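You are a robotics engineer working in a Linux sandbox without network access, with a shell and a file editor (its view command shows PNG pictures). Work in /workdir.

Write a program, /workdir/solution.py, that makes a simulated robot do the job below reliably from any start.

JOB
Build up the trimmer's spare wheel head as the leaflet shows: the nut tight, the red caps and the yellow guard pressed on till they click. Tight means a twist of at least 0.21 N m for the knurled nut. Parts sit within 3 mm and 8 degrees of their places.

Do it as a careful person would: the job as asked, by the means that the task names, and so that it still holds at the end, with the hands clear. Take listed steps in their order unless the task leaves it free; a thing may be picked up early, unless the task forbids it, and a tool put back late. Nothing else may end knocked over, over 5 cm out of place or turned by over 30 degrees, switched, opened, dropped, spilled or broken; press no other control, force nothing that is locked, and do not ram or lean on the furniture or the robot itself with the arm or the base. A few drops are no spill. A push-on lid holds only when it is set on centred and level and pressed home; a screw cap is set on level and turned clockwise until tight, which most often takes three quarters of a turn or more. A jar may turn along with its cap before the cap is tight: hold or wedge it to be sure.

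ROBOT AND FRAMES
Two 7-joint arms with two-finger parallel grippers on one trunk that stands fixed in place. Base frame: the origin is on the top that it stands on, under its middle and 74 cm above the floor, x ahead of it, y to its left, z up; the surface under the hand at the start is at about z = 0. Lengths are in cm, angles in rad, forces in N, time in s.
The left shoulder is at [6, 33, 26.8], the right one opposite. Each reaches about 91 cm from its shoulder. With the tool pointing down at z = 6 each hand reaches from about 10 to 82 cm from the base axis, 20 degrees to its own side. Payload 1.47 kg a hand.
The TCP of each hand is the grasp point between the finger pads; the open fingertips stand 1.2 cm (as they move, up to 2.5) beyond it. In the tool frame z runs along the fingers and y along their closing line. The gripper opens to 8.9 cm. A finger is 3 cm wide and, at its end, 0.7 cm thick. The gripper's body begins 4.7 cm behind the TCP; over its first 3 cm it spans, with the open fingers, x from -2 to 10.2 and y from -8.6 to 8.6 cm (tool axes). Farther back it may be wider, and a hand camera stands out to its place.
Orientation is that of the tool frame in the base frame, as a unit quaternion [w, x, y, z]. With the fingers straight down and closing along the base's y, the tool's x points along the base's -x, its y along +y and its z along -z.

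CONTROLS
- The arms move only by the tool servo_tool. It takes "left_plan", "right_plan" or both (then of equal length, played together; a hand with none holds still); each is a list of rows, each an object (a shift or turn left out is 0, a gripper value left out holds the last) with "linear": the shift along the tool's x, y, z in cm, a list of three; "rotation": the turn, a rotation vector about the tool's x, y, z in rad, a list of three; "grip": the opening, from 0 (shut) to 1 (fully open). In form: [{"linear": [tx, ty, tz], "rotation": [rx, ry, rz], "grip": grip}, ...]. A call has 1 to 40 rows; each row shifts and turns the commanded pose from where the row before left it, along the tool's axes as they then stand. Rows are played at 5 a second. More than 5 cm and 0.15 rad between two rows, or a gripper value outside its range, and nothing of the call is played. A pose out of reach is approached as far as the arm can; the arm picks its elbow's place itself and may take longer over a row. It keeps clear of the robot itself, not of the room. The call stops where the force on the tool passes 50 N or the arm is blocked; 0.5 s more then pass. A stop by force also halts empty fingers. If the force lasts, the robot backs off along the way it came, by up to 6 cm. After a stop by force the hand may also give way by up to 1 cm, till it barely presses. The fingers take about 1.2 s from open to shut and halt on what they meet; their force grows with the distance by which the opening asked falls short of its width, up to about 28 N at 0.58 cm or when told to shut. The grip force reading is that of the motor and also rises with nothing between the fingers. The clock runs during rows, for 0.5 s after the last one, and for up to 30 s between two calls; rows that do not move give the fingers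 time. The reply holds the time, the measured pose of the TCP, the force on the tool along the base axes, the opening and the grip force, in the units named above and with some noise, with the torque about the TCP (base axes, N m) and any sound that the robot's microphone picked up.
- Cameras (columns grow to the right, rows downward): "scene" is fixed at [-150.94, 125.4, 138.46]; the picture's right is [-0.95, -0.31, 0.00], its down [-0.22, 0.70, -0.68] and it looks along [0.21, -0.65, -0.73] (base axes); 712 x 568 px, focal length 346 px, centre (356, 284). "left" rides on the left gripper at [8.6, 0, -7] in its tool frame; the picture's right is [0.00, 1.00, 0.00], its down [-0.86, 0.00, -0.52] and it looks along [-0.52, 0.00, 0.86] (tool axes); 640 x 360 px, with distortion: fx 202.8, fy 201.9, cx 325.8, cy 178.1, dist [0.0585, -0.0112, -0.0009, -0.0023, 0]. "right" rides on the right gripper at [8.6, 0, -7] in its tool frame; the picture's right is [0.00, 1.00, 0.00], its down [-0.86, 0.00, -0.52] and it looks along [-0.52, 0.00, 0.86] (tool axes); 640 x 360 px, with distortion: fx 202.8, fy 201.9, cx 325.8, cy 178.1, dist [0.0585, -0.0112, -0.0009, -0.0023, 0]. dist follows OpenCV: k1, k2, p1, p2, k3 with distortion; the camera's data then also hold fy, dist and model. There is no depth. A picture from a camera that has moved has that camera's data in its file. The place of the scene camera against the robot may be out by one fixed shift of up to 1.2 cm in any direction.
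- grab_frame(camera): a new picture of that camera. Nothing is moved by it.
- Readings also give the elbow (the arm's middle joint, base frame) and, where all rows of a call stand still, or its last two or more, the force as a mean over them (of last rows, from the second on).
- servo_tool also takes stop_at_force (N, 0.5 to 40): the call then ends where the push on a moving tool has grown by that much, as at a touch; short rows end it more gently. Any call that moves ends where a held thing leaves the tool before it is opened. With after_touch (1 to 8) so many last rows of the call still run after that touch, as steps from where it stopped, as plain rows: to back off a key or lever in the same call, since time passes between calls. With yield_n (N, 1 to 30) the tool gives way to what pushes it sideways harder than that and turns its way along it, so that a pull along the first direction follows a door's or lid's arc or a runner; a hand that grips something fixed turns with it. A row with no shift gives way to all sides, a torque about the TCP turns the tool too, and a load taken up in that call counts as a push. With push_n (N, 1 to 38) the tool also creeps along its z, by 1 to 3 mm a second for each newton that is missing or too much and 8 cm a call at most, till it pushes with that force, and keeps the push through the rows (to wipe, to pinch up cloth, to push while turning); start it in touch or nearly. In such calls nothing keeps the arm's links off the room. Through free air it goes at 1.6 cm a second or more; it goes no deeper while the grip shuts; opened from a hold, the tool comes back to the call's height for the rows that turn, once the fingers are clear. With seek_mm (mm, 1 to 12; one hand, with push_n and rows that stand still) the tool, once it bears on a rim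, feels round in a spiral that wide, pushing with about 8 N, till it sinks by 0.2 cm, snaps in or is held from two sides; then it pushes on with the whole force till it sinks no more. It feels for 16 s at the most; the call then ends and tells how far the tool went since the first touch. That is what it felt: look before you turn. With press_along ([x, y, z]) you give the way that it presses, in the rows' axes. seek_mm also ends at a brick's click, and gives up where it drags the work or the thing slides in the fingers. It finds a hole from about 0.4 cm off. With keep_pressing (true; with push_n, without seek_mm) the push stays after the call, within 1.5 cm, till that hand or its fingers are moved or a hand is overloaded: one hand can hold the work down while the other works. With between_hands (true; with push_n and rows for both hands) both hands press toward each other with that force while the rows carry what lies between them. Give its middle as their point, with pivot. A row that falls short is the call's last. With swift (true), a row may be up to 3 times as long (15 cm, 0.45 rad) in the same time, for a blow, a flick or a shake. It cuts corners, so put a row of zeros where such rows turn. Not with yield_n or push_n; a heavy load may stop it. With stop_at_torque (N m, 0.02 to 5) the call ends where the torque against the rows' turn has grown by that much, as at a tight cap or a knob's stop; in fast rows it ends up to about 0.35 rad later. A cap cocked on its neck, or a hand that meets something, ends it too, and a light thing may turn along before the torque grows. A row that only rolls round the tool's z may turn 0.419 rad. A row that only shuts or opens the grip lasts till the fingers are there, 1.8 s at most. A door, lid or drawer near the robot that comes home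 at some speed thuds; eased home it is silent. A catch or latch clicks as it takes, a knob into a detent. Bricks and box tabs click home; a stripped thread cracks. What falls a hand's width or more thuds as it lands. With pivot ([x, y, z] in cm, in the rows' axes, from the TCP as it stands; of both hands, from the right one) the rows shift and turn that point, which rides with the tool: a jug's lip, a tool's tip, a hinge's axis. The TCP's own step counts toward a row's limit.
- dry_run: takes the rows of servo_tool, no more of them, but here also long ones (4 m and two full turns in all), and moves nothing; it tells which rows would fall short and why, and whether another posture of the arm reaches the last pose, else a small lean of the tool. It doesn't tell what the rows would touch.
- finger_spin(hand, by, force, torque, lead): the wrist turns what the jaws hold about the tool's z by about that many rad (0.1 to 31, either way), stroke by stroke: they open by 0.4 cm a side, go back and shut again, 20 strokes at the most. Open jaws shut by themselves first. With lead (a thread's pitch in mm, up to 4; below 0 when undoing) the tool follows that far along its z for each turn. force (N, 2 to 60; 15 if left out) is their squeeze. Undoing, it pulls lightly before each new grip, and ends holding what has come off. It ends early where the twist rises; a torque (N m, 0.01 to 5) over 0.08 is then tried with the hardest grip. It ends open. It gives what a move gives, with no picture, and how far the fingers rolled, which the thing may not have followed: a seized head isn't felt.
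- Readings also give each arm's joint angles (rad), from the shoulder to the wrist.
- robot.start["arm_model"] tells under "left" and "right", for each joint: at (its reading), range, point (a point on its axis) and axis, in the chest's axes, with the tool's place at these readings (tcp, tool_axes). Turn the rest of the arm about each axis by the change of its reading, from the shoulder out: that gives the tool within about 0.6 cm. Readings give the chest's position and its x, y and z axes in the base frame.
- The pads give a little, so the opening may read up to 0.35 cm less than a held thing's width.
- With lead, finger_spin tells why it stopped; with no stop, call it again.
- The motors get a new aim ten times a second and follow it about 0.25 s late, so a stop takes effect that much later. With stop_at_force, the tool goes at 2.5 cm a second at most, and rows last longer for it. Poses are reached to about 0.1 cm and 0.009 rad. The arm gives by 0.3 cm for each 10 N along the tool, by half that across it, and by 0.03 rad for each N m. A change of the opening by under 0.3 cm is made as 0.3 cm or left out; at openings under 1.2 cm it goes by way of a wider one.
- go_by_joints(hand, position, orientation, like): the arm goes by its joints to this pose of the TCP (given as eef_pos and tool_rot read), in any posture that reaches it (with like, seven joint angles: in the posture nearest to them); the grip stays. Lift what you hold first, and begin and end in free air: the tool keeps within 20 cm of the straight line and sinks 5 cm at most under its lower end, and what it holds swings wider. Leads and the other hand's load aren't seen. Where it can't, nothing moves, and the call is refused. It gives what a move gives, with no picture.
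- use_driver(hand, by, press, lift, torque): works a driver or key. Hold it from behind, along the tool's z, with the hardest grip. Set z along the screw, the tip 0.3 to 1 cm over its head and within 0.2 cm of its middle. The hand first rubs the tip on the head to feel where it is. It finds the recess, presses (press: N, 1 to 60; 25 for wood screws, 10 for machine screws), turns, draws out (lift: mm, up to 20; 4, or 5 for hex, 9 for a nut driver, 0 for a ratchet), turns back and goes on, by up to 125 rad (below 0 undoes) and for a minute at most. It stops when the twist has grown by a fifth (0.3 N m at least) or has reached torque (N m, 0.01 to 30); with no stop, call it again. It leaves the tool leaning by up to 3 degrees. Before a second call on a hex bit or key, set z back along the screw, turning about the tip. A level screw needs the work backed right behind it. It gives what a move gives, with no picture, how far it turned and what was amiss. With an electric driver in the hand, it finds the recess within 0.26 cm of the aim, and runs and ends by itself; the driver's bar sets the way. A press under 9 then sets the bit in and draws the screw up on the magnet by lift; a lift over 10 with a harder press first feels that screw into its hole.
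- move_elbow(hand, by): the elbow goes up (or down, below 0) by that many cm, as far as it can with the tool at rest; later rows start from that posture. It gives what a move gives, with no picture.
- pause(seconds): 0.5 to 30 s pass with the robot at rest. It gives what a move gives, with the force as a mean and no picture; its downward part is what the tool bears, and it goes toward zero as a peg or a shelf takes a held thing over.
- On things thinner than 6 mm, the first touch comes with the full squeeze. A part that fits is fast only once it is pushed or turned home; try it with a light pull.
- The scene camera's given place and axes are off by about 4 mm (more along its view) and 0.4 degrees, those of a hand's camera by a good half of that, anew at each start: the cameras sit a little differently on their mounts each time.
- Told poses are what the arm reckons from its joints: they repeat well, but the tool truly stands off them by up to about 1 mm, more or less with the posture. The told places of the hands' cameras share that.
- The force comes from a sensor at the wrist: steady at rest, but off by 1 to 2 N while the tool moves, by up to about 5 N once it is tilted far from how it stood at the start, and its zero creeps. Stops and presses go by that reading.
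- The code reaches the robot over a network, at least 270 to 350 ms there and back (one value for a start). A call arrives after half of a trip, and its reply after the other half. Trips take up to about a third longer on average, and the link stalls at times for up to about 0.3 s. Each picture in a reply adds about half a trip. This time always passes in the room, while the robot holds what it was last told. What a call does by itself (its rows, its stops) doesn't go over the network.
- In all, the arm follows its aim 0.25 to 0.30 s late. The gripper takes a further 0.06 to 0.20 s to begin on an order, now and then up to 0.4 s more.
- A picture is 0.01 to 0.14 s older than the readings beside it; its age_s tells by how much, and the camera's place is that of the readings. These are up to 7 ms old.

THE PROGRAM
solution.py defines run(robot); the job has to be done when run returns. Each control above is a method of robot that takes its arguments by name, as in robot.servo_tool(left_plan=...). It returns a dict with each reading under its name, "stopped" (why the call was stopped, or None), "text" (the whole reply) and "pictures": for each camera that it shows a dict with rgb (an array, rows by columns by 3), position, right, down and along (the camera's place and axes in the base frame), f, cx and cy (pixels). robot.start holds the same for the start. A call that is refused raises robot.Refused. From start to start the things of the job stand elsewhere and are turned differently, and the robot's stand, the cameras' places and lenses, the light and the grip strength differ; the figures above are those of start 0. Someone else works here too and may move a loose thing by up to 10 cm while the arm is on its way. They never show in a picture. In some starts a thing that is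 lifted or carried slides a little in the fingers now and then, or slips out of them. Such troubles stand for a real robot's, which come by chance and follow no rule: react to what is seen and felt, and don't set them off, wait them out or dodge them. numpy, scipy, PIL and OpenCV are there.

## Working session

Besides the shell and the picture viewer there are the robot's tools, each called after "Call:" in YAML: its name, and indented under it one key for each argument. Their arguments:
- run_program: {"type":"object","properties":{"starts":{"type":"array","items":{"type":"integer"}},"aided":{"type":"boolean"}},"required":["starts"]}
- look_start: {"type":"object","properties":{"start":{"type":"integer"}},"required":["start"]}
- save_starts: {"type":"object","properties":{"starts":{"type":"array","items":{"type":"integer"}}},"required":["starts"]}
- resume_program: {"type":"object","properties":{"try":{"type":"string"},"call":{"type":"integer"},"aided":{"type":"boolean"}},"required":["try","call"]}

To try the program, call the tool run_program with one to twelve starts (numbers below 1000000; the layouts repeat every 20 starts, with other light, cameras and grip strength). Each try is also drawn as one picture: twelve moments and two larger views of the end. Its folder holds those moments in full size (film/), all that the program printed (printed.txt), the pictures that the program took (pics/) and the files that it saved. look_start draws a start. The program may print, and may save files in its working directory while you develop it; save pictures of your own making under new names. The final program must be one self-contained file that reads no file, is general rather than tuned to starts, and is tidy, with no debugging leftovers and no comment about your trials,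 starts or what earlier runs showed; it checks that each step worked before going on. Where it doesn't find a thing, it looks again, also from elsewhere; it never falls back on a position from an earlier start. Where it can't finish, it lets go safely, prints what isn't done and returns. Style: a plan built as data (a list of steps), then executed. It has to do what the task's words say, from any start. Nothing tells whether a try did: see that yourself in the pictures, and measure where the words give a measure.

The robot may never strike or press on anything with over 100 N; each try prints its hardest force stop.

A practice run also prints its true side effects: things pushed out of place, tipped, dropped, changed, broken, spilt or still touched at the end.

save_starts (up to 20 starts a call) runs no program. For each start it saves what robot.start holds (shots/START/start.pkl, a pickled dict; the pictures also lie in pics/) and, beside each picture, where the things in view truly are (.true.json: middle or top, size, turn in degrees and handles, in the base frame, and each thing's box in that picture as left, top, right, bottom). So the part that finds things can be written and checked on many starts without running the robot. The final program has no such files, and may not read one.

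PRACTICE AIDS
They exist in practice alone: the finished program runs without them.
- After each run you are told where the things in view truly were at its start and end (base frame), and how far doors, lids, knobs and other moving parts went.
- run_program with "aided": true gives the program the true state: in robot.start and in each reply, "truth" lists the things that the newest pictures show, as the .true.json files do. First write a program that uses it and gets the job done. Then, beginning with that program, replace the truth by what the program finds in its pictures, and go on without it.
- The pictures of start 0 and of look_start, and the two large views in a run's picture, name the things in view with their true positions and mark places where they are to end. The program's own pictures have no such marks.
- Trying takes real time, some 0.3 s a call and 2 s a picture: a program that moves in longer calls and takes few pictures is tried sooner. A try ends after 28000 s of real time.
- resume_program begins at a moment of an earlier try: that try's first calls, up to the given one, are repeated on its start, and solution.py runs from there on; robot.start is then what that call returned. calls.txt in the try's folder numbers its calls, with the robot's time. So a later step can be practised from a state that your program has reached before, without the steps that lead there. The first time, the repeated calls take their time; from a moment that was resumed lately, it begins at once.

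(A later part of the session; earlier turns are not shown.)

```bash
cd /workdir; cat runs/006_start0/printed.txt | head -150; cat shots/0/pics/000_left.true.json | head -80
```

```text
===== flanged bush {'name': 'flanged bush', 'centre': [16.1, 21.7, 1.0], 'size': [1.9, 1.9, 2.0], 'yaw': -46.0, 'tilt': 0, 'foot_top_z': [0.0, 2.0]}
FAR            t=10.5 p=[16.2  21.63  8.22] dr=[0.  0.3 0. ] F=[0.0, 0.1, 0.2] M=[0.0, -0.01, 0.0] gap=2.87 gf=0.1 ['left hand out of reach, approached as far as the arm can: row 3 (row 3: joint 2, 4 at its end (1 is at the shoulder); short by 3.0 cm and 0.0 rad)']
FAR            t=11.8 p=[16.25 21.54  7.85] dr=[0.5 0.3 0.2] F=[0.0, 0.0, 0.1] M=[0.0, -0.01, 0.0] gap=2.87 gf=0.0 ['left hand out of reach, approached as far as the arm can: row 2 (row 2: joint 2, 4 at its end (1 is at the shoulder); short by 0.5 cm and 0.0 rad)']
down           t=11.8 p=[16.25 21.54  7.85] dr=[0.5 0.3 0.2] F=[0.0, 0.0, 0.1] M=[0.0, -0.01, 0.0] gap=2.87 gf=0.0 ['left hand out of reach, approached as far as the arm can: row 2 (row 2: joint 2, 4 at its end (1 is at the shoulder); short by 0.5 cm and 0.0 rad)']
shut           t=13.2 p=[16.26 21.54  7.85] dr=[0.5 0.3 0.2] F=[0.0, 0.1, 0.1] M=[-0.01, 0.0, 0.0] gap=0.0 gf=23.0 
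lifted         t=14.6 p=[16.13 21.63 13.95] dr=[0.5 0.2 0.1] F=[-0.4, 0.2, 0.4] M=[-0.05, -0.03, 0.01] gap=0.0 gf=23.6 
{'name': 'flanged bush', 'centre': [36.6, -26.3, 1.9], 'size': [1.9, 1.9, 2.0], 'yaw': -84.0, 'tilt': 0, 'foot_top_z': [0.9, 2.9]}
above          t=18.9 p=[33.05  8.46 15.61] dr=[0.5 0.5 0.2] F=[-0.1, -0.1, -0.1] M=[0.03, -0.02, -0.01] gap=0.0 gf=22.5 
in             t=28.3 p=[33.03  8.42 11.62] dr=[0.5 0.5 0.2] F=[0.0, 0.1, 0.0] M=[-0.01, -0.02, 0.01] gap=0.0 gf=23.0 
bottom z 3.7699999999999996
open           t=30.0 p=[33.03  8.42 11.62] dr=[0.5 0.5 0.2] F=[-0.3, -0.1, 0.0] M=[0.01, -0.06, 0.01] gap=1.88 gf=0.1 
{'name': 'flanged bush', 'centre': [36.6, -26.3, 1.9], 'size': [1.9, 1.9, 2.0], 'yaw': -84.0, 'tilt': 0, 'foot_top_z': [0.9, 2.9]}
===== flanged bush {'name': 'flanged bush', 'centre': [36.6, -26.3, 1.9], 'size': [1.9, 1.9, 2.0], 'yaw': -84.0, 'tilt': 0, 'foot_top_z': [0.9, 2.9]}
down           t=38.5 p=[ 36.57 -26.35   4.07] dr=[-0.1  0.1  0. ] F=[0.1, 0.0, 0.2] M=[-0.01, 0.01, 0.0] gap=2.87 gf=0.0 
shut           t=40.2 p=[ 36.69 -26.3    4.11] dr=[-0.1  0.1  0. ] F=[0.1, -0.1, 0.2] M=[0.0, 0.0, 0.0] gap=1.33 gf=28.1 
lifted         t=41.7 p=[ 36.59 -26.36  14.  ] dr=[-0.1  0.   0. ] F=[0.0, 0.3, 0.2] M=[-0.05, 0.0, -0.01] gap=1.33 gf=27.4 
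{'name': 'flanged bush', 'centre': [33.0, 5.0, 9.1], 'size': [1.9, 1.9, 2.0], 'yaw': -84.0, 'tilt': 0, 'foot_top_z': [8.1, 10.1]}
above          t=46.8 p=[33.03  5.02 11.28] dr=[-0.2  0.   0. ] F=[0.0, -0.1, -0.1] M=[0.0, 0.0, 0.01] gap=1.33 gf=28.2 
in             t=55.9 p=[33.06  5.01  7.76] dr=[-0.2  0.   0. ] F=[0.0, 0.0, 0.4] M=[-0.01, 0.02, 0.0] gap=1.33 gf=27.7 ["stopped in row 38 (right hand): the force on the tool changed by as much as was asked; the commanded pose now lies on the row's line, as far along as the tool got"]
bottom z 4.549999999999999
open           t=57.1 p=[33.06  5.01  7.76] dr=[-0.2  0.   0. ] F=[0.1, 0.2, 0.1] M=[-0.02, 0.03, 0.0] gap=1.91 gf=0.0 
{'name': 'flanged bush', 'centre': [33.0, 5.0, 5.6], 'size': [1.9, 1.9, 2.0], 'yaw': -84.0, 'tilt': 0, 'foot_top_z': [4.6, 6.6]}
===== dust shield {'name': 'dust shield', 'centre': [35.9, 30.3, 2.6], 'size': [8.0, 4.5, 2.0], 'yaw': 82.0, 'tilt': 0, 'foot_top_z': [1.6, 3.6]}
down           t=71.9 p=[33.78 30.59  4.87] dr=[ 0.3  0.3 -0. ] F=[-0.3, 0.1, 0.0] M=[-0.02, -0.05, 0.01] gap=1.88 gf=0.1 
shut           t=73.6 p=[33.77 30.6   4.87] dr=[ 0.3  0.3 -0. ] F=[-0.2, -0.2, -0.1] M=[-0.01, -0.05, 0.01] gap=0.29 gf=25.2 
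lifted         t=75.2 p=[33.78 30.56 14.02] dr=[ 0.4  0.5 -0. ] F=[0.2, 0.1, -1.1] M=[-0.01, 0.02, 0.0] gap=0.29 gf=25.5 
{'name': 'dust shield', 'centre': [34.0, 6.7, 8.8], 'size': [8.0, 4.5, 2.0], 'yaw': -90.0, 'tilt': 1, 'foot_top_z': [7.8, 9.9]}
above          t=81.5 p=[36.09  6.75 11.08] dr=[0.2 0.3 0.2] F=[0.0, -0.2, -1.1] M=[0.03, -0.03, 0.01] gap=0.29 gf=25.0 
in             t=86.3 p=[36.06  6.7   9.76] dr=[0.2 0.5 0.2] F=[0.3, 0.2, 0.3] M=[-0.01, 0.04, 0.0] gap=0.29 gf=25.1 ["stopped in row 17 (left hand): the force on the tool changed by as much as was asked; the commanded pose now lies on the row's line, as far along as the tool got"]
bottom z 6.49
seek           t=91.5 p=[35.93  6.65  8.18] dr=[-0.2  0.8 -0.6] F=[-0.8, 0.6, 1.7] M=[-0.05, 0.06, -0.02] gap=0.32 gf=25.3 ['the left tool went since the first touch: [-0.16, -0.03, -1.5]', 'stopped in row 3 (left hand): it sank and bears again, or is held from two sides; the commanded pose is now the measured one']
bottom z 4.91
open           t=93.1 p=[35.94  6.65  8.17] dr=[-0.2  0.8 -0.6] F=[0.0, -0.1, -0.2] M=[0.01, -0.03, 0.01] gap=0.81 gf=0.0 
{'name': 'dust shield', 'centre': [33.9, 6.7, 5.9], 'size': [8.0, 4.5, 2.0], 'yaw': -91.0, 'tilt': 5, 'foot_top_z': [4.6, 7.3]}
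FAR            t=99.1 p=[33.43 34.94 15.99] dr=[-0.1  0.3 -0.3] F=[-0.2, -0.1, -0.6] M=[0.02, -0.04, 0.0] gap=0.81 gf=0.1 
===== spare feed wheel {'name': 'spare feed wheel', 'centre': [36.1, -20.2, 1.5], 'size': [3.9, 3.9, 1.2], 'yaw': -166.0, 'tilt': 0, 'foot_top_z': [0.9, 2.1]}
down           t=105.6 p=[ 36.03 -20.22   3.79] dr=[-0.1  0.1 -0. ] F=[0.1, 0.1, 0.2] M=[-0.01, 0.01, -0.01] gap=5.51 gf=0.0 
shut           t=107.9 p=[ 36.03 -20.23   3.8 ] dr=[-0.1  0.1 -0. ] F=[0.3, 0.0, 0.5] M=[-0.02, 0.03, 0.0] gap=3.8 gf=27.0 
lifted         t=109.4 p=[ 35.96 -20.27  13.92] dr=[-0.1  0.1 -0.1] F=[0.2, 0.2, -1.3] M=[-0.03, 0.02, -0.01] gap=3.8 gf=27.4 
{'name': 'spare feed wheel', 'centre': [33.0, 8.5, 8.5], 'size': [3.9, 3.9, 1.2], 'yaw': -166.0, 'tilt': 0, 'foot_top_z': [7.9, 9.1]}
above          t=114.6 p=[32.93  8.44 10.78] dr=[-0.2 -0.  -0.1] F=[0.2, 0.2, -1.0] M=[-0.03, 0.01, -0.01] gap=3.8 gf=27.4 
in             t=121.9 p=[32.9   8.45  8.28] dr=[-0.2 -0.  -0.1] F=[-0.3, -0.3, 0.6] M=[0.0, -0.05, -0.01] gap=3.8 gf=27.6 ["stopped in row 29 (right hand): the force on the tool changed by as much as was asked; the commanded pose now lies on the row's line, as far along as the tool got"]
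bottom z 5.379999999999999
seek           t=139.3 p=[33.19  8.25  8.25] dr=[ 0.2 -0.4 -2.1] F=[-2.2, -2.1, 10.6] M=[-0.15, -0.16, -0.06] gap=3.8 gf=27.6 ['the right tool went since the first touch: [0.27, -0.26, 0.0]']
bottom z 5.35
open           t=141.7 p=[33.14  8.25  8.24] dr=[ 0.1 -0.4 -2.1] F=[-1.9, 0.5, -0.3] M=[-0.04, 0.05, -0.01] gap=4.44 gf=0.0 
FAR            t=142.9 p=[33.17  8.03 13.39] dr=[-0.   0.2 -2.3] F=[-0.1, 0.1, 0.0] M=[-0.02, -0.02, -0.02] gap=4.47 gf=0.1 
{'name': 'spare feed wheel', 'centre': [33.2, 8.4, 5.7], 'size': [3.9, 3.9, 1.2], 'yaw': -168.0, 'tilt': 5, 'foot_top_z': [4.9, 6.5]}
FAR            t=146.8 p=[ 31.93 -20.88  16.1 ] dr=[-0.1 -0.1 -1.8] F=[0.1, 0.5, -0.3] M=[-0.05, 0.02, -0.01] gap=4.47 gf=0.0 
===== spare pinch wheel {'name': 'spare pinch wheel', 'centre': [36.2, -15.0, 1.5], 'size': [2.7, 2.7, 1.2], 'yaw': -94.0, 'tilt': 0, 'foot_top_z': [0.9, 2.1]}
FAR            t=148.9 p=[ 36.47 -15.28  13.97] dr=[-0.1  0.  -1.8] F=[0.1, 0.1, 0.0] M=[-0.01, 0.01, -0.01] gap=4.47 gf=0.2 
down           t=152.1 p=[ 36.17 -15.01   3.93] dr=[-0.1  0.  -1.8] F=[0.1, -0.1, 0.1] M=[0.02, 0.01, -0.01] gap=4.47 gf=0.1 
shut           t=154.6 p=[ 36.22 -14.87   3.96] dr=[-0.1  0.  -1.8] F=[0.1, -0.4, -0.1] M=[0.02, -0.01, -0.01] gap=2.73 gf=28.3 
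lifted         t=156.0 p=[ 36.14 -14.89  14.01] dr=[-0.1 -0.1 -1.8] F=[0.3, 0.2, -0.3] M=[-0.03, 0.03, -0.01] gap=2.73 gf=27.9 
FAR            t=159.5 p=[33.66  5.24 14.01] dr=[ 0.  -0.2 -1.9] F=[0.2, 0.0, -0.4] M=[0.0, 0.02, 0.0] gap=2.73 gf=28.1 
{'name': 'spare pinch wheel', 'centre': [33.1, 5.0, 8.6], 'size': [2.7, 2.7, 1.2], 'yaw': 176.0, 'tilt': 0, 'foot_top_z': [7.9, 9.2]}
above          t=160.6 p=[33.01  4.99 11.02] dr=[-0.2 -0.2 -1.8] F=[0.4, 0.2, -0.1] M=[-0.01, 0.06, 0.0] gap=2.73 gf=27.9 
in             t=165.8 p=[32.97  4.98  9.41] dr=[ 0.  -0.2 -1.8] F=[0.0, 0.1, -0.6] M=[-0.02, 0.0, -0.01] gap=2.73 gf=27.3 ["stopped in row 19 (right hand): the force on the tool changed by as much as was asked; the commanded pose now lies on the row's line, as far along as the tool got"]
bottom z 6.35
seek           t=174.5 p=[32.91  4.85  8.29] dr=[ 1.4 -0.2 -1.9] F=[-0.2, 0.1, 1.4] M=[-0.03, -0.02, -0.01] gap=2.73 gf=28.4 ['the right tool went since the first touch: [-0.08, -0.15, -0.02]', 'stopped in row 3 (right hand): it sank and bears again, or is held from two sides; the commanded pose is now the measured one']
bottom z 5.229999999999999
open           t=175.7 p=[32.82  4.84  8.23] dr=[ 1.3  0.  -1.8] F=[-2.4, 0.4, -1.0] M=[0.01, 0.07, -0.02] gap=3.28 gf=0.1 
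{'name': 'spare pinch wheel', 'centre': [33.0, 5.0, 6.0], 'size': [2.7, 2.7, 1.2], 'yaw': 175.0, 'tilt': 5, 'foot_top_z': [5.3, 6.7]}
FAR            t=180.9 p=[ 32.09 -21.19  15.42] dr=[ 1.8 -0.3 -1.9] F=[0.1, 0.1, 0.1] M=[-0.03, 0.0, -0.01] gap=3.31 gf=0.1 
===== spindle cap {'name': 'spindle cap', 'centre': [28.5, 38.7, 1.7], 'size': [1.7, 1.7, 1.6], 'yaw': 148.0, 'tilt': 0, 'foot_top_z': [0.9, 2.5]}
down           t=186.0 p=[28.43 38.73  3.87] dr=[-0.1  0.3 -0.3] F=[0.2, 0.1, -0.4] M=[-0.02, 0.0, 0.01] gap=3.28 gf=0.2 
shut           t=187.7 p=[28.44 38.74  3.88] dr=[-0.1  0.3 -0.3] F=[0.2, 0.2, -0.4] M=[-0.03, 0.01, 0.0] gap=1.68 gf=27.9 
lifted         t=190.0 p=[28.46 38.78 13.96] dr=[-0.1  0.3 -0.3] F=[0.0, 0.2, -0.5] M=[-0.03, -0.02, 0.01] gap=1.68 gf=27.7 
{'name': 'spindle cap', 'centre': [32.8, 8.6, 8.8], 'size': [1.7, 1.7, 1.6], 'yaw': 148.0, 'tilt': 0, 'foot_top_z': [8.0, 9.6]}
above          t=193.7 p=[32.74  8.58 10.92] dr=[-0.1  0.5 -0.3] F=[0.0, 0.1, -0.2] M=[-0.02, -0.01, 0.01] gap=1.68 gf=28.3 
in             t=197.2 p=[32.84  8.46 10.23] dr=[-0.2  0.1 -0.3] F=[1.0, 0.2, 0.2] M=[-0.07, -0.02, 0.01] gap=1.68 gf=28.0 ["stopped in row 11 (left hand): the force on the tool changed by as much as was asked; the commanded pose now lies on the row's line, as far along as the tool got"]
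bottom z 7.25
seek           t=205.5 p=[32.88  8.54  9.7 ] dr=[-1.4  0.1 -0.8] F=[0.2, -0.2, 0.0] M=[-0.06, -0.02, 0.0] gap=1.68 gf=27.8 ['the left tool went since the first touch: [0.03, 0.07, 0.02]', 'stopped in row 3 (left hand): it sank and bears again, or is held from two sides; the commanded pose is now the measured one']
bottom z 6.719999999999999
push 10        t=207.4 p=[32.92  8.5   9.68] dr=[-1.4  0.  -0.8] F=[-1.1, 0.8, 8.9] M=[0.06, 0.07, 0.0] gap=1.68 gf=27.7 
bottom z 6.699999999999999
push 20        t=209.3 p=[32.94  8.47  9.66] dr=[-1.4  0.  -0.8] F=[-4.1, 5.2, 21.1] M=[0.13, 0.1, 0.0] gap=1.68 gf=27.7 
bottom z 6.68
push 30        t=211.2 p=[33.06  8.47  8.87] dr=[-1.4 -0.1 -0.7] F=[-2.4, 6.8, 22.7] M=[0.04, 0.07, 0.0] gap=1.68 gf=27.7 
bottom z 5.889999999999999
open           t=213.9 p=[33.07  8.48  8.9 ] dr=[-1.4 -0.1 -0.7] F=[0.3, 0.0, -0.2] M=[0.0, 0.03, 0.01] gap=2.29 gf=0.0 
FAR            t=215.4 p=[32.92  8.67 13.09] dr=[-1.5 -0.2 -0.7] F=[0.1, 0.0, 0.1] M=[-0.01, 0.01, -0.01] gap=2.29 gf=0.0 
{'name': 'spindle cap', 'centre': [33.0, 8.4, 7.5], 'size': [1.7, 1.7, 1.6], 'yaw': 147.0, 'tilt': 0, 'foot_top_z': [6.7, 8.3]}
FAR            t=218.3 p=[33.32 35.04 15.41] dr=[-1.3 -0.1 -0.8] F=[0.1, 0.0, -0.4] M=[-0.01, -0.02, 0.0] gap=2.29 gf=0.0 
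===== spindle cap {'name': 'spindle cap', 'centre': [27.5, -15.3, 1.7], 'size': [1.7, 1.7, 1.6], 'yaw': -151.0, 'tilt': 0, 'foot_top_z': [0.9, 2.5]}
FAR            t=219.6 p=[ 27.68 -15.    14.11] dr=[ 1.4 -0.5 -2.1] F=[0.1, 0.0, 0.0] M=[-0.01, 0.0, 0.01] gap=3.31 gf=0.1 
down           t=223.1 p=[ 27.56 -15.05   3.93] dr=[ 1.6 -0.3 -2.1] F=[0.0, 0.1, 0.1] M=[-0.01, 0.0, 0.0] gap=3.31 gf=0.0 
shut           t=224.7 p=[ 27.59 -15.05   3.94] dr=[ 1.6 -0.3 -2.1] F=[0.0, 0.1, 0.1] M=[0.0, -0.01, 0.0] gap=1.71 gf=28.3 
lifted         t=226.2 p=[ 27.54 -15.34  14.02] dr=[ 1.6 -0.3 -2.1] F=[0.1, 0.0, -0.1] M=[-0.01, 0.0, -0.01] gap=1.71 gf=28.0 
FAR            t=229.1 p=[33.8   4.64 14.65] dr=[ 1.6 -0.3 -2.1] F=[0.0, -0.2, -0.1] M=[0.03, -0.01, -0.01] gap=1.71 gf=27.7 
{'name': 'spindle cap', 'centre': [32.9, 5.2, 8.9], 'size': [1.7, 1.7, 1.6], 'yaw': -151.0, 'tilt': 0, 'foot_top_z': [8.1, 9.7]}
above          t=230.2 p=[33.03  5.15 11.07] dr=[ 1.6 -0.5 -2.1] F=[-0.2, -0.2, -0.2] M=[0.01, -0.04, -0.01] gap=1.71 gf=28.0 
in             t=233.4 p=[33.08  5.15 10.39] dr=[ 1.6 -0.3 -2.1] F=[0.0, -0.1, 0.8] M=[-0.01, -0.02, 0.0] gap=1.71 gf=28.4 ["stopped in row 9 (right hand): the force on the tool changed by as much as was asked; the commanded pose now lies on the row's line, as far along as the tool got"]
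bottom z 7.3500000000000005
seek           t=238.1 p=[33.08  4.92  9.71] dr=[ 1.8 -0.3 -2.1] F=[0.0, -0.1, 1.4] M=[-0.04, 0.01, 0.0] gap=1.71 gf=27.4 ['the right tool went since the first touch: [-0.06, -0.31, -0.68]', 'stopped in row 3 (right hand): it sank and bears again, or is held from two sides; the commanded pose is now the measured one']
bottom z 6.670000000000001
push 10        t=240.1 p=[33.12  4.94  9.69] dr=[ 1.8 -0.2 -2.1] F=[-2.8, -4.2, 10.9] M=[-0.14, 0.13, 0.01] gap=1.71 gf=28.4 
bottom z 6.6499999999999995
push 20        t=241.9 p=[33.12  4.95  9.68] dr=[ 1.8 -0.2 -2.1] F=[-5.8, -8.0, 19.2] M=[-0.25, 0.19, 0.02] gap=1.71 gf=27.9 
bottom z 6.64
push 30        t=243.8 p=[33.27  4.9   9.01] dr=[ 1.7 -0.3 -2.2] F=[-5.5, -11.0, 25.2] M=[-0.38, 0.18, 0.03] gap=1.68 gf=27.9 ['heard: snap']
bottom z 5.97
open           t=246.5 p=[33.26  4.9   8.99] dr=[ 1.5 -0.3 -2.2] F=[-0.4, 0.2, 2.1] M=[-0.05, 0.0, -0.01] gap=2.32 gf=0.0 
FAR            t=247.8 p=[33.04  4.86 12.67] dr=[ 1.6 -0.3 -2.2] F=[0.0, 0.1, 0.1] M=[-0.02, -0.01, 0.0] gap=2.32 gf=0.0 
{'name': 'spindle cap', 'centre': [33.0, 5.0, 7.4], 'size': [1.7, 1.7, 1.6], 'yaw': -151.0, 'tilt': 0, 'foot_top_z': [6.6, 8.2]}
FAR            t=251.5 p=[ 32.07 -20.98  15.3 ] dr=[ 1.8 -0.5 -2.1] F=[0.0, 0.3, 0.1] M=[-0.05, 0.01, 0.0] gap=2.32 gf=0.2 
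===== edge guide {'name': 'edge guide', 'centre': [28.5, 29.9, 1.7], 'size': [2.6, 5.1, 1.6], 'yaw': 104.0, 'tilt': 0, 'foot_top_z': [0.9, 2.5]}
down           t=261.4 p=[28.77 29.72  3.92] dr=[-1.3 -0.2 -0.8] F=[-0.1, 0.2, -0.4] M=[-0.03, -0.03, 0.01] gap=4.21 gf=0.0 
shut           t=263.1 p=[28.77 29.72  3.92] dr=[-1.3 -0.2 -0.8] F=[0.3, 0.1, -0.2] M=[-0.02, -0.02, 0.01] gap=2.61 gf=28.3 
lifted         t=264.6 p=[28.7  29.87 14.12] dr=[-1.1 -0.1 -0.8] F=[0.0, -0.1, -0.9] M=[0.01, -0.04, 0.01] gap=2.61 gf=27.8 
FAR            t=270.7 p=[27.77  6.38 14.61] dr=[-1.1  0.  -0.8] F=[0.0, 0.2, -1.1] M=[-0.02, -0.02, 0.01] gap=2.61 gf=27.7 
{'name': 'edge guide', 'centre': [28.3, 6.4, 8.7], 'size': [2.6, 5.1, 1.6], 'yaw': -91.0, 'tilt': 2, 'foot_top_z': [7.9, 9.6]}
above          t=271.7 p=[28.05  6.45 10.91] dr=[-1.1  0.  -0.7] F=[0.1, 0.2, -0.8] M=[-0.02, -0.02, 0.01] gap=2.61 gf=28.7 
in             t=274.8 p=[28.12  6.42 10.31] dr=[-1.1  0.  -0.7] F=[-0.2, 0.1, -1.1] M=[0.01, -0.04, 0.0] gap=2.61 gf=28.5 ["stopped in row 9 (left hand): the force on the tool changed by as much as was asked; the commanded pose now lies on the row's line, as far along as the tool got"]
bottom z 7.290000000000001
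seek           t=279.0 p=[28.13  6.49  7.61] dr=[-0.8  0.   0.5] F=[0.4, 0.2, 0.2] M=[0.01, -0.01, 0.0] gap=2.61 gf=28.1 ['the left tool went since the first touch: [-0.04, 0.09, -1.11]', 'stopped in row 3 (left hand): it sank and bears again, or is held from two sides; the commanded pose is now the measured one']
bottom z 4.59
open           t=280.3 p=[28.13  6.49  7.61] dr=[-0.8  0.   0.5] F=[0.2, 0.0, -0.1] M=[-0.01, 0.01, 0.01] gap=3.16 gf=0.1 
{'name': 'edge guide', 'centre': [28.3, 6.5, 5.4], 'size': [2.6, 5.1, 1.6], 'yaw': -90.0, 'tilt': 0, 'foot_top_z': [4.6, 6.2]}
FAR            t=284.6 p=[32.8  35.2  15.54] dr=[-1.  -0.1  0.5] F=[-0.3, 0.2, -0.3] M=[-0.01, -0.06, 0.0] gap=3.16 gf=0.0 
===== knurled nut {'name': 'knurled nut', 'centre': [29.9, -20.0, 1.7], 'size': [2.8, 2.8, 1.6], 'yaw': -94.0, 'tilt': 0, 'foot_top_z': [0.9, 2.5]}
FAR            t=287.9 p=[ 30.   -19.68   5.84] dr=[ 1.7 -0.3 -2.1] F=[-0.1, 0.1, 0.5] M=[-0.02, -0.02, -0.01] gap=4.41 gf=0.1 
down           t=289.8 p=[ 29.85 -19.88   3.79] dr=[ 1.7 -0.5 -2.2] F=[-0.1, 0.1, 0.3] M=[-0.03, -0.02, -0.01] gap=4.41 gf=0.0 
shut           t=292.1 p=[ 29.86 -19.88   3.79] dr=[ 1.8 -0.6 -2.1] F=[0.2, 0.4, 0.1] M=[-0.04, -0.04, 0.0] gap=2.81 gf=28.0 
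FAR            t=293.9 p=[ 29.74 -20.3   13.96] dr=[ 1.8 -0.5 -2.2] F=[-0.2, 0.1, -0.4] M=[-0.02, -0.05, -0.01] gap=2.81 gf=28.3 
lifted         t=293.9 p=[ 29.74 -20.3   13.96] dr=[ 1.8 -0.5 -2.2] F=[-0.2, 0.1, -0.4] M=[-0.02, -0.05, -0.01] gap=2.81 gf=28.3 
FAR            t=296.3 p=[28.1   6.67 14.75] dr=[ 1.8 -0.5 -2.1] F=[-0.2, 0.0, -0.2] M=[-0.02, -0.04, 0.0] gap=2.81 gf=27.6 
{'name': 'knurled nut', 'centre': [27.2, 6.6, 8.8], 'size': [2.8, 2.8, 1.6], 'yaw': -95.0, 'tilt': 1, 'foot_top_z': [8.0, 9.6]}
above          t=297.7 p=[27.27  6.46 10.83] dr=[ 1.7 -0.6 -2.1] F=[-0.1, 0.1, -0.2] M=[-0.02, -0.03, 0.0] gap=2.81 gf=28.3 
in             t=301.1 p=[27.3   6.49 10.18] dr=[ 1.7 -0.6 -2.2] F=[-0.2, -0.3, 0.4] M=[-0.01, -0.03, 0.0] gap=2.81 gf=28.1 ["stopped in row 10 (right hand): the force on the tool changed by as much as was asked; the commanded pose now lies on the row's line, as far along as the tool got"]
bottom z 7.289999999999999
{'name': 'knurled nut', 'centre': [27.2, 6.6, 8.1], 'size': [2.8, 2.8, 1.6], 'yaw': -95.0, 'tilt': 1, 'foot_top_z': [7.3, 9.0]}
spin           t=366.9 p=[27.09  6.31  9.82] dr=[ -0.3  -3.  112.2] F=[-0.2, 0.1, 0.3] M=[-0.01, -0.04, 0.0] gap=4.29 gf=0.1 ['fingers rolled: 20.001', 'strokes: 7']
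{'name': 'knurled nut', 'centre': [27.2, 6.4, 7.4], 'size': [2.8, 2.8, 1.6], 'yaw': -166.0, 'tilt': 0, 'foot_top_z': [6.6, 8.2]}
spin           t=430.2 p=[27.06  6.29  9.52] dr=[ 0.  -3.3 91.8] F=[-0.3, 0.4, 0.5] M=[-0.06, -0.06, 0.0] gap=4.15 gf=0.1 ['fingers rolled: 16.057', 'strokes: 6']
{'name': 'knurled nut', 'centre': [27.2, 6.4, 7.1], 'size': [2.8, 2.8, 1.6], 'yaw': -13.0, 'tilt': 0, 'foot_top_z': [6.3, 7.9]}
spin           t=476.3 p=[27.09  6.32  9.33] dr=[  2.7   0.8 -92.8] F=[-0.4, 0.3, 0.3] M=[-0.06, -0.06, 0.0] gap=4.15 gf=0.0 ['fingers rolled: 6.318', 'strokes: 5', 'stopped: the twist at the wrist rose to the torque asked for']
{'name': 'knurled nut', 'centre': [27.2, 6.4, 7.0], 'size': [2.8, 2.8, 1.6], 'yaw': -17.0, 'tilt': 0, 'foot_top_z': [6.2, 7.8]}
spin           t=489.4 p=[27.11  6.34  9.3 ] dr=[  2.4   1.2 -94.7] F=[-0.2, 0.4, 0.4] M=[-0.08, -0.05, 0.01] gap=4.15 gf=0.0 ['fingers rolled: 0.0', 'strokes: 2', 'stopped: the twist at the wrist rose to the torque asked for']
{'name': 'knurled nut', 'centre': [27.2, 6.4, 7.0], 'size': [2.8, 2.8, 1.6], 'yaw': -18.0, 'tilt': 0, 'foot_top_z': [6.2, 7.8]}
spin           t=513.7 p=[27.02  6.28  9.27] dr=[   2.4    2.4 -157.7] F=[-0.3, 0.5, 0.2] M=[-0.08, -0.06, -0.02] gap=4.15 gf=0.2 ['fingers rolled: 1.03', 'strokes: 4', 'stopped: the twist at the wrist rose to the torque asked for']
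{'name': 'knurled nut', 'centre': [27.2, 6.4, 7.0], 'size': [2.8, 2.8, 1.6], 'yaw': -19.0, 'tilt': 0, 'foot_top_z': [6.2, 7.8]}
open           t=515.4 p=[27.02  6.28  9.26] dr=[0. 0. 0.] F=[-0.4, 0.6, 0.0] M=[-0.09, -0.07, -0.01] gap=3.36 gf=0.0 
Traceback (most recent call last):
  File "solution.py", line 83, in run
    a.move([*a.p[:2],14]); print(near(a.grab()['truth'],name,P))
{"time_s": 0.0, "things": [{"name": "flanged bush", "centre": [36.6, -26.3, 1.9], "size": [1.9, 1.9, 2.0], "yaw": -84.0, "tilt": 0, "foot_top_z": [0.9, 2.9], "box": [-19, 47, 6, 60]}, {"name": "dust shield", "centre": [35.9, 30.3, 2.6], "size": [8.0, 4.5, 2.0], "yaw": 82.0, "tilt": 0, "foot_top_z": [1.6, 3.6], "box": [336, 34, 392, 75]}, {"name": "spare feed wheel", "centre": [36.1, -20.2, 1.5], "size": [3.9, 3.9, 1.2], "yaw": -166.0, "tilt": 0, "foot_top_z": [0.9, 2.1], "box": [11, 34, 53, 65]}, {"name": "spare pinch wheel", "centre": [36.2, -15.0, 1.5], "size": [2.7, 2.7, 1.2], "yaw": -94.0, "tilt": 0, "foot_top_z": [0.9, 2.1], "box": [54, 41, 83, 63]}, {"name": "edge guide", "centre": [28.5, 29.9, 1.7], "size": [2.6, 5.1, 1.6], "yaw": 104.0, "tilt": 0, "foot_top_z": [0.9, 2.5], "box": [356, -6, 378, 18]}, {"name": "spindle cap", "centre": [28.5, 38.7, 1.7], "size": [1.7, 1.7, 1.6], "yaw": 148.0, "tilt": 0, "foot_top_z": [0.9, 2.5], "box": [421, -7, 436, -1]}, {"name": "knurled nut", "centre": [29.9, -20.0, 1.7], "size": [2.8, 2.8, 1.6], "yaw": -94.0, "tilt": 0, "foot_top_z": [0.9, 2.5], "box": [-19, -14, 13, 10]}, {"name": "finger guard", "centre": [35.2, 42.3, 3.1], "size": [5.6, 4.6, 4.3], "yaw": -92.0, "tilt": 0, "foot_top_z": [0.9, 5.2], "box": [417, 25, 480, 68]}, {"name": "wheel board", "centre": [30.3, -20.6, 0.5], "size": [22.0, 22.0, 0.9], "yaw": -94.0, "tilt": 0, "foot_top_z": [0.0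, 0.9], "box": [-19, -14, 128, 93]}, {"name": "wheel head leaflet", "centre": [59.8, 8.2, 13.3], "size": [42.0, 19.3, 26.5], "yaw": -91.0, "tilt": 0, "foot_top_z": [0.0, 26.5], "box": [19, 133, 362, 327]}, {"name": "head casting", "centre": [33.0, 7.0, 3.7], "size": [15.6, 18.4, 7.4], "yaw": -90.0, "tilt": 0, "foot_top_z": [0.0, 7.4], "box": [141, -11, 272, 97]}, {"name": "guard board", "centre": [30.2, 36.3, 0.8], "size": [22.0, 22.0, 1.6], "yaw": -92.0, "tilt": 0, "foot_top_z": [0.0, 1.6], "box": [329, -9, 489, 94]}]}
```

```bash
cd /workdir; cat runs/006_start0/solution.py; cat runs/007_start0/solution.py; ls runs/00[3-7]*/pics | head -150; ls shots/0 shots/0/pics
```

```text
import numpy as np, json, pickle
from scipy.spatial.transform import Rotation as Rot
DOWN = np.array([[-1.,0,0],[0,1,0],[0,0,-1]])
def Rz(a): return Rot.from_rotvec([0,0,np.radians(a)]).as_matrix()
def Ry(a): return Rot.from_rotvec([0,np.radians(a),0]).as_matrix()
def q2R(q): return Rot.from_quat([q[1],q[2],q[3],q[0]]).as_matrix()
def down(yaw=0., pitch=0.): return Rz(yaw)@Ry(-pitch)@DOWN
def tip(gap): return 1.23+np.sqrt(5.5**2-(gap/2-.888)**2)-4.204
class Arm:
    def __init__(s,robot,h):
        s.r=robot; s.h=h; s.last=robot.start; s.p,s.R=s.pose(); s.yaw=0.; s.pitch=0.
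    def pose(s): return np.array(s.last[s.h+'_eef_pos'],float), q2R(s.last[s.h+'_tool_rot'])
    def show(s,tag):
        p,R=s.pose(); h=s.h; L=s.last
        extra=[l for l in L['text'].split('\n') if not l.startswith(('time','left_','right_','chest','left joints','right joints'))]
        print(f"{tag:14s} t={L['time']} p={p} dr={np.round(np.degrees(Rot.from_matrix(R@s.R.T).as_rotvec()),1)} F={L[h+'_contact_force']} M={L[h+'_moment']} gap={L[h+'_finger_gap']} gf={L[h+'_grasp_force']}",[e[:300] for e in extra] or '')
    def servo(s,rows,**k):
        for i in range(0,len(rows),40):
            s.last=s.r.servo_tool(**{s.h+'_plan':rows[i:i+40]},**k)
            if s.last['stopped']: break
        return s.last
    def move(s,p,yaw=None,pitch=None,step=4.,gap=None,**k):
        p=np.array(p,float); yaw=s.yaw if yaw is None else yaw; pitch=s.pitch if pitch is None else pitch
        n=max(1,int(np.ceil(max(np.linalg.norm(p-s.p)/step,np.hypot(yaw-s.yaw,pitch-s.pitch)/8))))
        rows=[];P,R=s.p,s.R
        for i in range(1,n+1):
            f=i/n; P1=s.p+(p-s.p)*f; R1=down(s.yaw+(yaw-s.yaw)*f,s.pitch+(pitch-s.pitch)*f)
            rows.append({'linear':(R.T@(P1-P)).tolist(),'rotation':Rot.from_matrix(R.T@R1).as_rotvec().tolist()}); P,R=P1,R1
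            if gap is not None: rows[-1]['grip']=min(1,gap/8.87)
        s.servo(rows,**k); s.p,s.R,s.yaw,s.pitch=P,R,yaw,pitch
        if s.last['stopped'] or 'push_n' in k: s.sync()
        elif np.linalg.norm(s.pose()[0]-p)>.3: s.show('FAR'); s.sync()
        return s.last
    def sync(s):
        s.p=s.pose()[0]
    def grip(s,gap): s.servo([{'grip':min(1,gap/8.87)}])
    def grab(s): 
        r=s.r.grab_frame(camera=s.h); s.truth=r.get('truth'); return r
def near(truth,name,xy):
    c=[t for t in truth if t['name']==name]
    return min(c,key=lambda t:np.hypot(t['centre'][0]-xy[0],t['centre'][1]-xy[1])) if c else None
def run(robot):
    A={h:Arm(robot,h) for h in ('left','right')}
    T=robot.start['truth']; C=np.array(near(T,'head casting',(0,0))['centre'][:2])
    A['right'].move([32,-30,22]); A['left'].move([30,28,22]); T=A['left'].grab()['truth']+A['right'].grab()['truth']+T
    steps=[('left','flanged bush',(16,22),(0,1.45),4.4,(0,0),0,1.3,.7,7.4,90),
           ('right','flanged bush',(36,-26),(0,-2.0),4.4,(0,0),0,1.3,.7,7.4,0),
           ('left','dust shield',(0,0),(.88,-.275),4.7,(2.15,0),90,.2,.8,7.4,None),
           ('right','spare feed wheel',(0,0),(0,1.45),4.9,(0,0),-90,3.9,.5,7.4,-90),
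           ('right','spare pinch wheel',(0,0),(0,-2.0),4.9,(0,0),-90,2.7,.5,7.4,0),
           ('left','spindle cap',(28,38),(0,1.45),6.4,(0,0),0,1.7,.45,7.4,0),
           ('right','spindle cap',(27,-15),(0,-2.0),6.4,(0,0),0,1.7,.45,7.4,0),
           ('left','edge guide',(0,0),(-4.59,-.56),4.4,(-.3,0),0,2.6,.4,7.3,None),
           ('right','knurled nut',(0,0),(-5.82,-.56),6.0,(0,0),0,2.8,.4,7.3,0),
           ('left','finger guard',(0,0),(3.1,0),4.4,(1.2,0),0,5.6,2.0,5.4,None)]
    for h,name,hint,xy,zs,g,yaw,w,th,ztop,pyaw in steps:
        a=A[h]; t=near(T,name,hint); c=np.array(t['centre'][:2]); z0=t['foot_top_z'][0]; oy=t['yaw']+90
        print('=====',name,t)
        if pyaw is None:
            pyaw=(yaw+oy+40)%360-40
            if pyaw>280: pyaw-=180; yaw+=180
            gw=Rz(oy)[:2,:2]@g
        else: gw=np.zeros(2)
        a.move([*(c+gw),14],pyaw,gap=w+1.6)
        a.move([*(c+gw),z0+th+tip(w)+2]); a.move([*(c+gw),z0+th+tip(w)],step=.5,stop_at_force=5); a.show('down')
        a.grip(0); a.show('shut'); 
        zg=a.pose()[0][2]-z0
        a.move([*(c+gw),14]); a.show('lifted')
        P=C+xy+g
        a.move([*P,14],yaw); a.move([*P,ztop+zg+.6]); print(near(a.grab()['truth'],name,P)); a.show('above')
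        a.move([*P,zs+zg-.4],step=.1,stop_at_force=4); a.show('in'); print('bottom z',a.pose()[0][2]-zg)
        if a.pose()[0][2]-zg>zs+.3 and 'nut' not in name:
            a.servo([{}]*3,push_n=10,seek_mm=4); a.sync(); a.show('seek'); print('bottom z',a.pose()[0][2]-zg)
        if 'cap' in name or 'guard' in name:
            for f in (10,20,30):
                a.servo([{}]*5,push_n=f); a.sync(); a.show('push %d'%f); print('bottom z',a.pose()[0][2]-zg)
        if 'nut' in name:
            print(near(a.grab()['truth'],name,P))
            for i in range(5):
                a.last=robot.finger_spin(hand=h,by=20,force=15,torque=.3,lead=1.0); a.show('spin'); print(near(a.grab()['truth'],name,P))
            a.p,a.R=a.pose()
        a.grip(w+.6); a.show('open')
        a.move([*a.p[:2],14]); print(near(a.grab()['truth'],name,P))
        a.move([C[0],C[1]+(28 if h=='left' else -28),16],0)
import numpy as np, json, pickle
from scipy.spatial.transform import Rotation as Rot
DOWN = np.array([[-1.,0,0],[0,1,0],[0,0,-1]])
def Rz(a): return Rot.from_rotvec([0,0,np.radians(a)]).as_matrix()
def Ry(a): return Rot.from_rotvec([0,np.radians(a),0]).as_matrix()
def q2R(q): return Rot.from_quat([q[1],q[2],q[3],q[0]]).as_matrix()
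def down(yaw=0., pitch=0.): return Rz(yaw)@Ry(-pitch)@DOWN
def tip(gap): return 1.23+np.sqrt(5.5**2-(gap/2-.888)**2)-4.204
class Arm:
    def __init__(s,robot,h):
        s.r=robot; s.h=h; s.last=robot.start; s.p,s.R=s.pose(); s.yaw=0.; s.pitch=0.
    def pose(s): return np.array(s.last[s.h+'_eef_pos'],float), q2R(s.last[s.h+'_tool_rot'])
    def show(s,tag):
        p,R=s.pose(); h=s.h; L=s.last
        extra=[l for l in L['text'].split('\n') if not l.startswith(('time','left_','right_','chest','left joints','right joints'))]
        print(f"{tag:14s} t={L['time']} p={p} dr={np.round(np.degrees(Rot.from_matrix(R@s.R.T).as_rotvec()),1)} F={L[h+'_contact_force']} M={L[h+'_moment']} gap={L[h+'_finger_gap']} gf={L[h+'_grasp_force']}",[e[:300] for e in extra] or '')
    def servo(s,rows,**k):
        for i in range(0,len(rows),40):
            s.last=s.r.servo_tool(**{s.h+'_plan':rows[i:i+40]},**k)
            if s.last['stopped']: break
        return s.last
    def move(s,p,yaw=None,pitch=None,step=4.,gap=None,**k):
        p=np.array(p,float); yaw=s.yaw if yaw is None else yaw; pitch=s.pitch if pitch is None else pitch
        n=max(1,int(np.ceil(max(np.linalg.norm(p-s.p)/step,np.hypot(yaw-s.yaw,pitch-s.pitch)/8))))
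        rows=[];P,R=s.p,s.R
        for i in range(1,n+1):
            f=i/n; P1=s.p+(p-s.p)*f; R1=down(s.yaw+(yaw-s.yaw)*f,s.pitch+(pitch-s.pitch)*f)
            rows.append({'linear':(R.T@(P1-P)).tolist(),'rotation':Rot.from_matrix(R.T@R1).as_rotvec().tolist()}); P,R=P1,R1
            if gap is not None: rows[-1]['grip']=min(1,gap/8.87)
        s.servo(rows,**k); s.p,s.R,s.yaw,s.pitch=P,R,yaw,pitch
        if s.last['stopped'] or 'push_n' in k: s.sync()
        elif np.linalg.norm(s.pose()[0]-p)>.3: s.show('FAR'); s.sync()
        return s.last
    def sync(s):
        s.p=s.pose()[0]
    def grip(s,gap): s.servo([{'grip':min(1,gap/8.87)}])
    def grab(s): 
        r=s.r.grab_frame(camera=s.h); s.truth=r.get('truth'); return r
def near(truth,name,xy):
    c=[t for t in truth if t['name']==name]
    return min(c,key=lambda t:np.hypot(t['centre'][0]-xy[0],t['centre'][1]-xy[1])) if c else None
def R2q(R):
    q=Rot.from_matrix(R).as_quat(); return [float(q[3]),float(q[0]),float(q[1]),float(q[2])]
def run(robot):
    A={h:Arm(robot,h) for h in ('left','right')}
    a=A['left']
    def J(tag):
        a.show(tag); print('       ',a.last['left_joint angles'],a.last['left_elbow'])
    A['right'].move([30,-40,22]); a.move([30,33,25],90); J('start')
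    for r in (24,21,19,15):
        d=robot.dry_run(left_plan=[{'linear':(a.R.T@(np.array([6+r,33,25])-a.p)).tolist()},{'linear':[0,0,21.5]}]); print(r,{k:v for k,v in d.items() if k!='truth'})
    a.last=robot.go_by_joints(hand='left',position=[30,33,25],orientation=R2q(down(90)),like=[.5,.2,-.6,2.4,-2.9,-.6,1.3]); J('flipped')
    for p,y in [((20,33,14),90),((20,33,3.5),90),((20,33,14),90),((20,33,14),160),((20,33,3.5),160),((20,33,14),160),((20,33,14),185),((20,33,3.5),185),((20,33,14),185),((22,33,14),0),((22,33,3.5),0),((22,33,14),0),((20,33,14),-90),((20,33,3.5),-90),((20,33,14),-90),((20,33,14),-170),((20,33,3.5),-170),((20,33,14),-170),((30,20,14),-90),((33,8,14),0),((33,8,14),90),((33,8,14),-90),((33,8,14),-180),((38,-10,14),0),((45,45,14),0),((16.1,21.7,14),45),((16.1,21.7,5),45),((16.1,21.7,14),45),((30,33,25),90)]:
        a.move(p,y); J(f'{p} {y}')
    a.last=robot.go_by_joints(hand='left',position=[30,33,25],orientation=R2q(down(90)),like=[0,-.3,0,2.6,0,.8,-1.5]); J('back')
    a.move([10,62,25],170); J('parked')
    a=A['right']; a.move([33,0,16],-90)
    for x,y in ((20.8,37.3),(20.3,34.4),(16,21.7),(20,44)):
      for yaw in (-20,-90,-180):
        R1=down(yaw)
        d=robot.dry_run(right_plan=[{'linear':(a.R.T@(np.array([x+4,y,16])-a.p)).tolist(),'rotation':Rot.from_matrix(a.R.T@R1).as_rotvec().tolist()},{'linear':(R1.T@[-4,0,0]).tolist()},{'linear':[0,0,12.5]}]); print(x,y,yaw,d['text'])
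runs/003_start0/pics:
000_left.json
000_left.png
000_right.json
000_right.png
000_scene.json
000_scene.png
002_right.json
002_right.png
005_left.json
005_left.png
007_left.json
007_left.png
010_left.json
010_left.png
012_left.json
012_left.png
014_left.json
014_left.png
017_left.json
017_left.png
019_left.json
019_left.png
021_left.json
021_left.png
024_left.json
024_left.png
026_left.json
026_left.png
028_left.json
028_left.png
031_left.json
031_left.png
033_left.json
033_left.png
036_left.json
036_left.png
038_left.json
038_left.png
040_left.json
040_left.png
043_left.json
043_left.png
046_left.json
046_left.png
048_left.json
048_left.png
051_left.json
051_left.png
053_left.json
053_left.png
055_left.json
055_left.png
058_left.json
058_left.png
060_left.json
060_left.png
064_right.json
064_right.png
066_right.json
066_right.png
068_right.json
068_right.png
071_right.json
071_right.png
073_right.json
073_right.png

runs/004_start0/pics:
000_left.json
000_left.png
000_right.json
000_right.png
000_scene.json
000_scene.png
003_left.json
003_left.png
006_left.json
006_left.png
008_left.json
008_left.png
010_left.json
010_left.png
013_left.json
013_left.png
015_left.json
015_left.png
017_left.json
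017_left.png
020_left.json
020_left.png
022_left.json
022_left.png
024_left.json
024_left.png
027_left.json
027_left.png
029_left.json
029_left.png
032_left.json
032_left.png
034_left.json
034_left.png
037_left.json
037_left.png
039_left.json
039_left.png
042_left.json
042_left.png
045_left.json
045_left.png
047_left.json
047_left.png
049_left.json
049_left.png
052_left.json
052_left.png
055_left.json
055_left.png
058_left.json
058_left.png
061_left.json
061_left.png
063_left.json
063_left.png
066_left.json
066_left.png
069_left.json
069_left.png
072_left.json
072_left.png
074_left.json
074_left.png
077_left.json
077_left.png
080_left.json
080_left.png
083_left.json
083_left.png
085_left.json
085_left.png
088_left.json
088_left.png
093_right.json
093_right.png
095_right.json
095_right.png
097_right.json
097_right.png
100_right.json
shots/0:
pics
start.pkl

shots/0/pics:
000_left.json
000_left.png
000_left.true.json
000_right.json
000_right.png
000_right.true.json
000_scene.json
000_scene.png
000_scene.true.json
```

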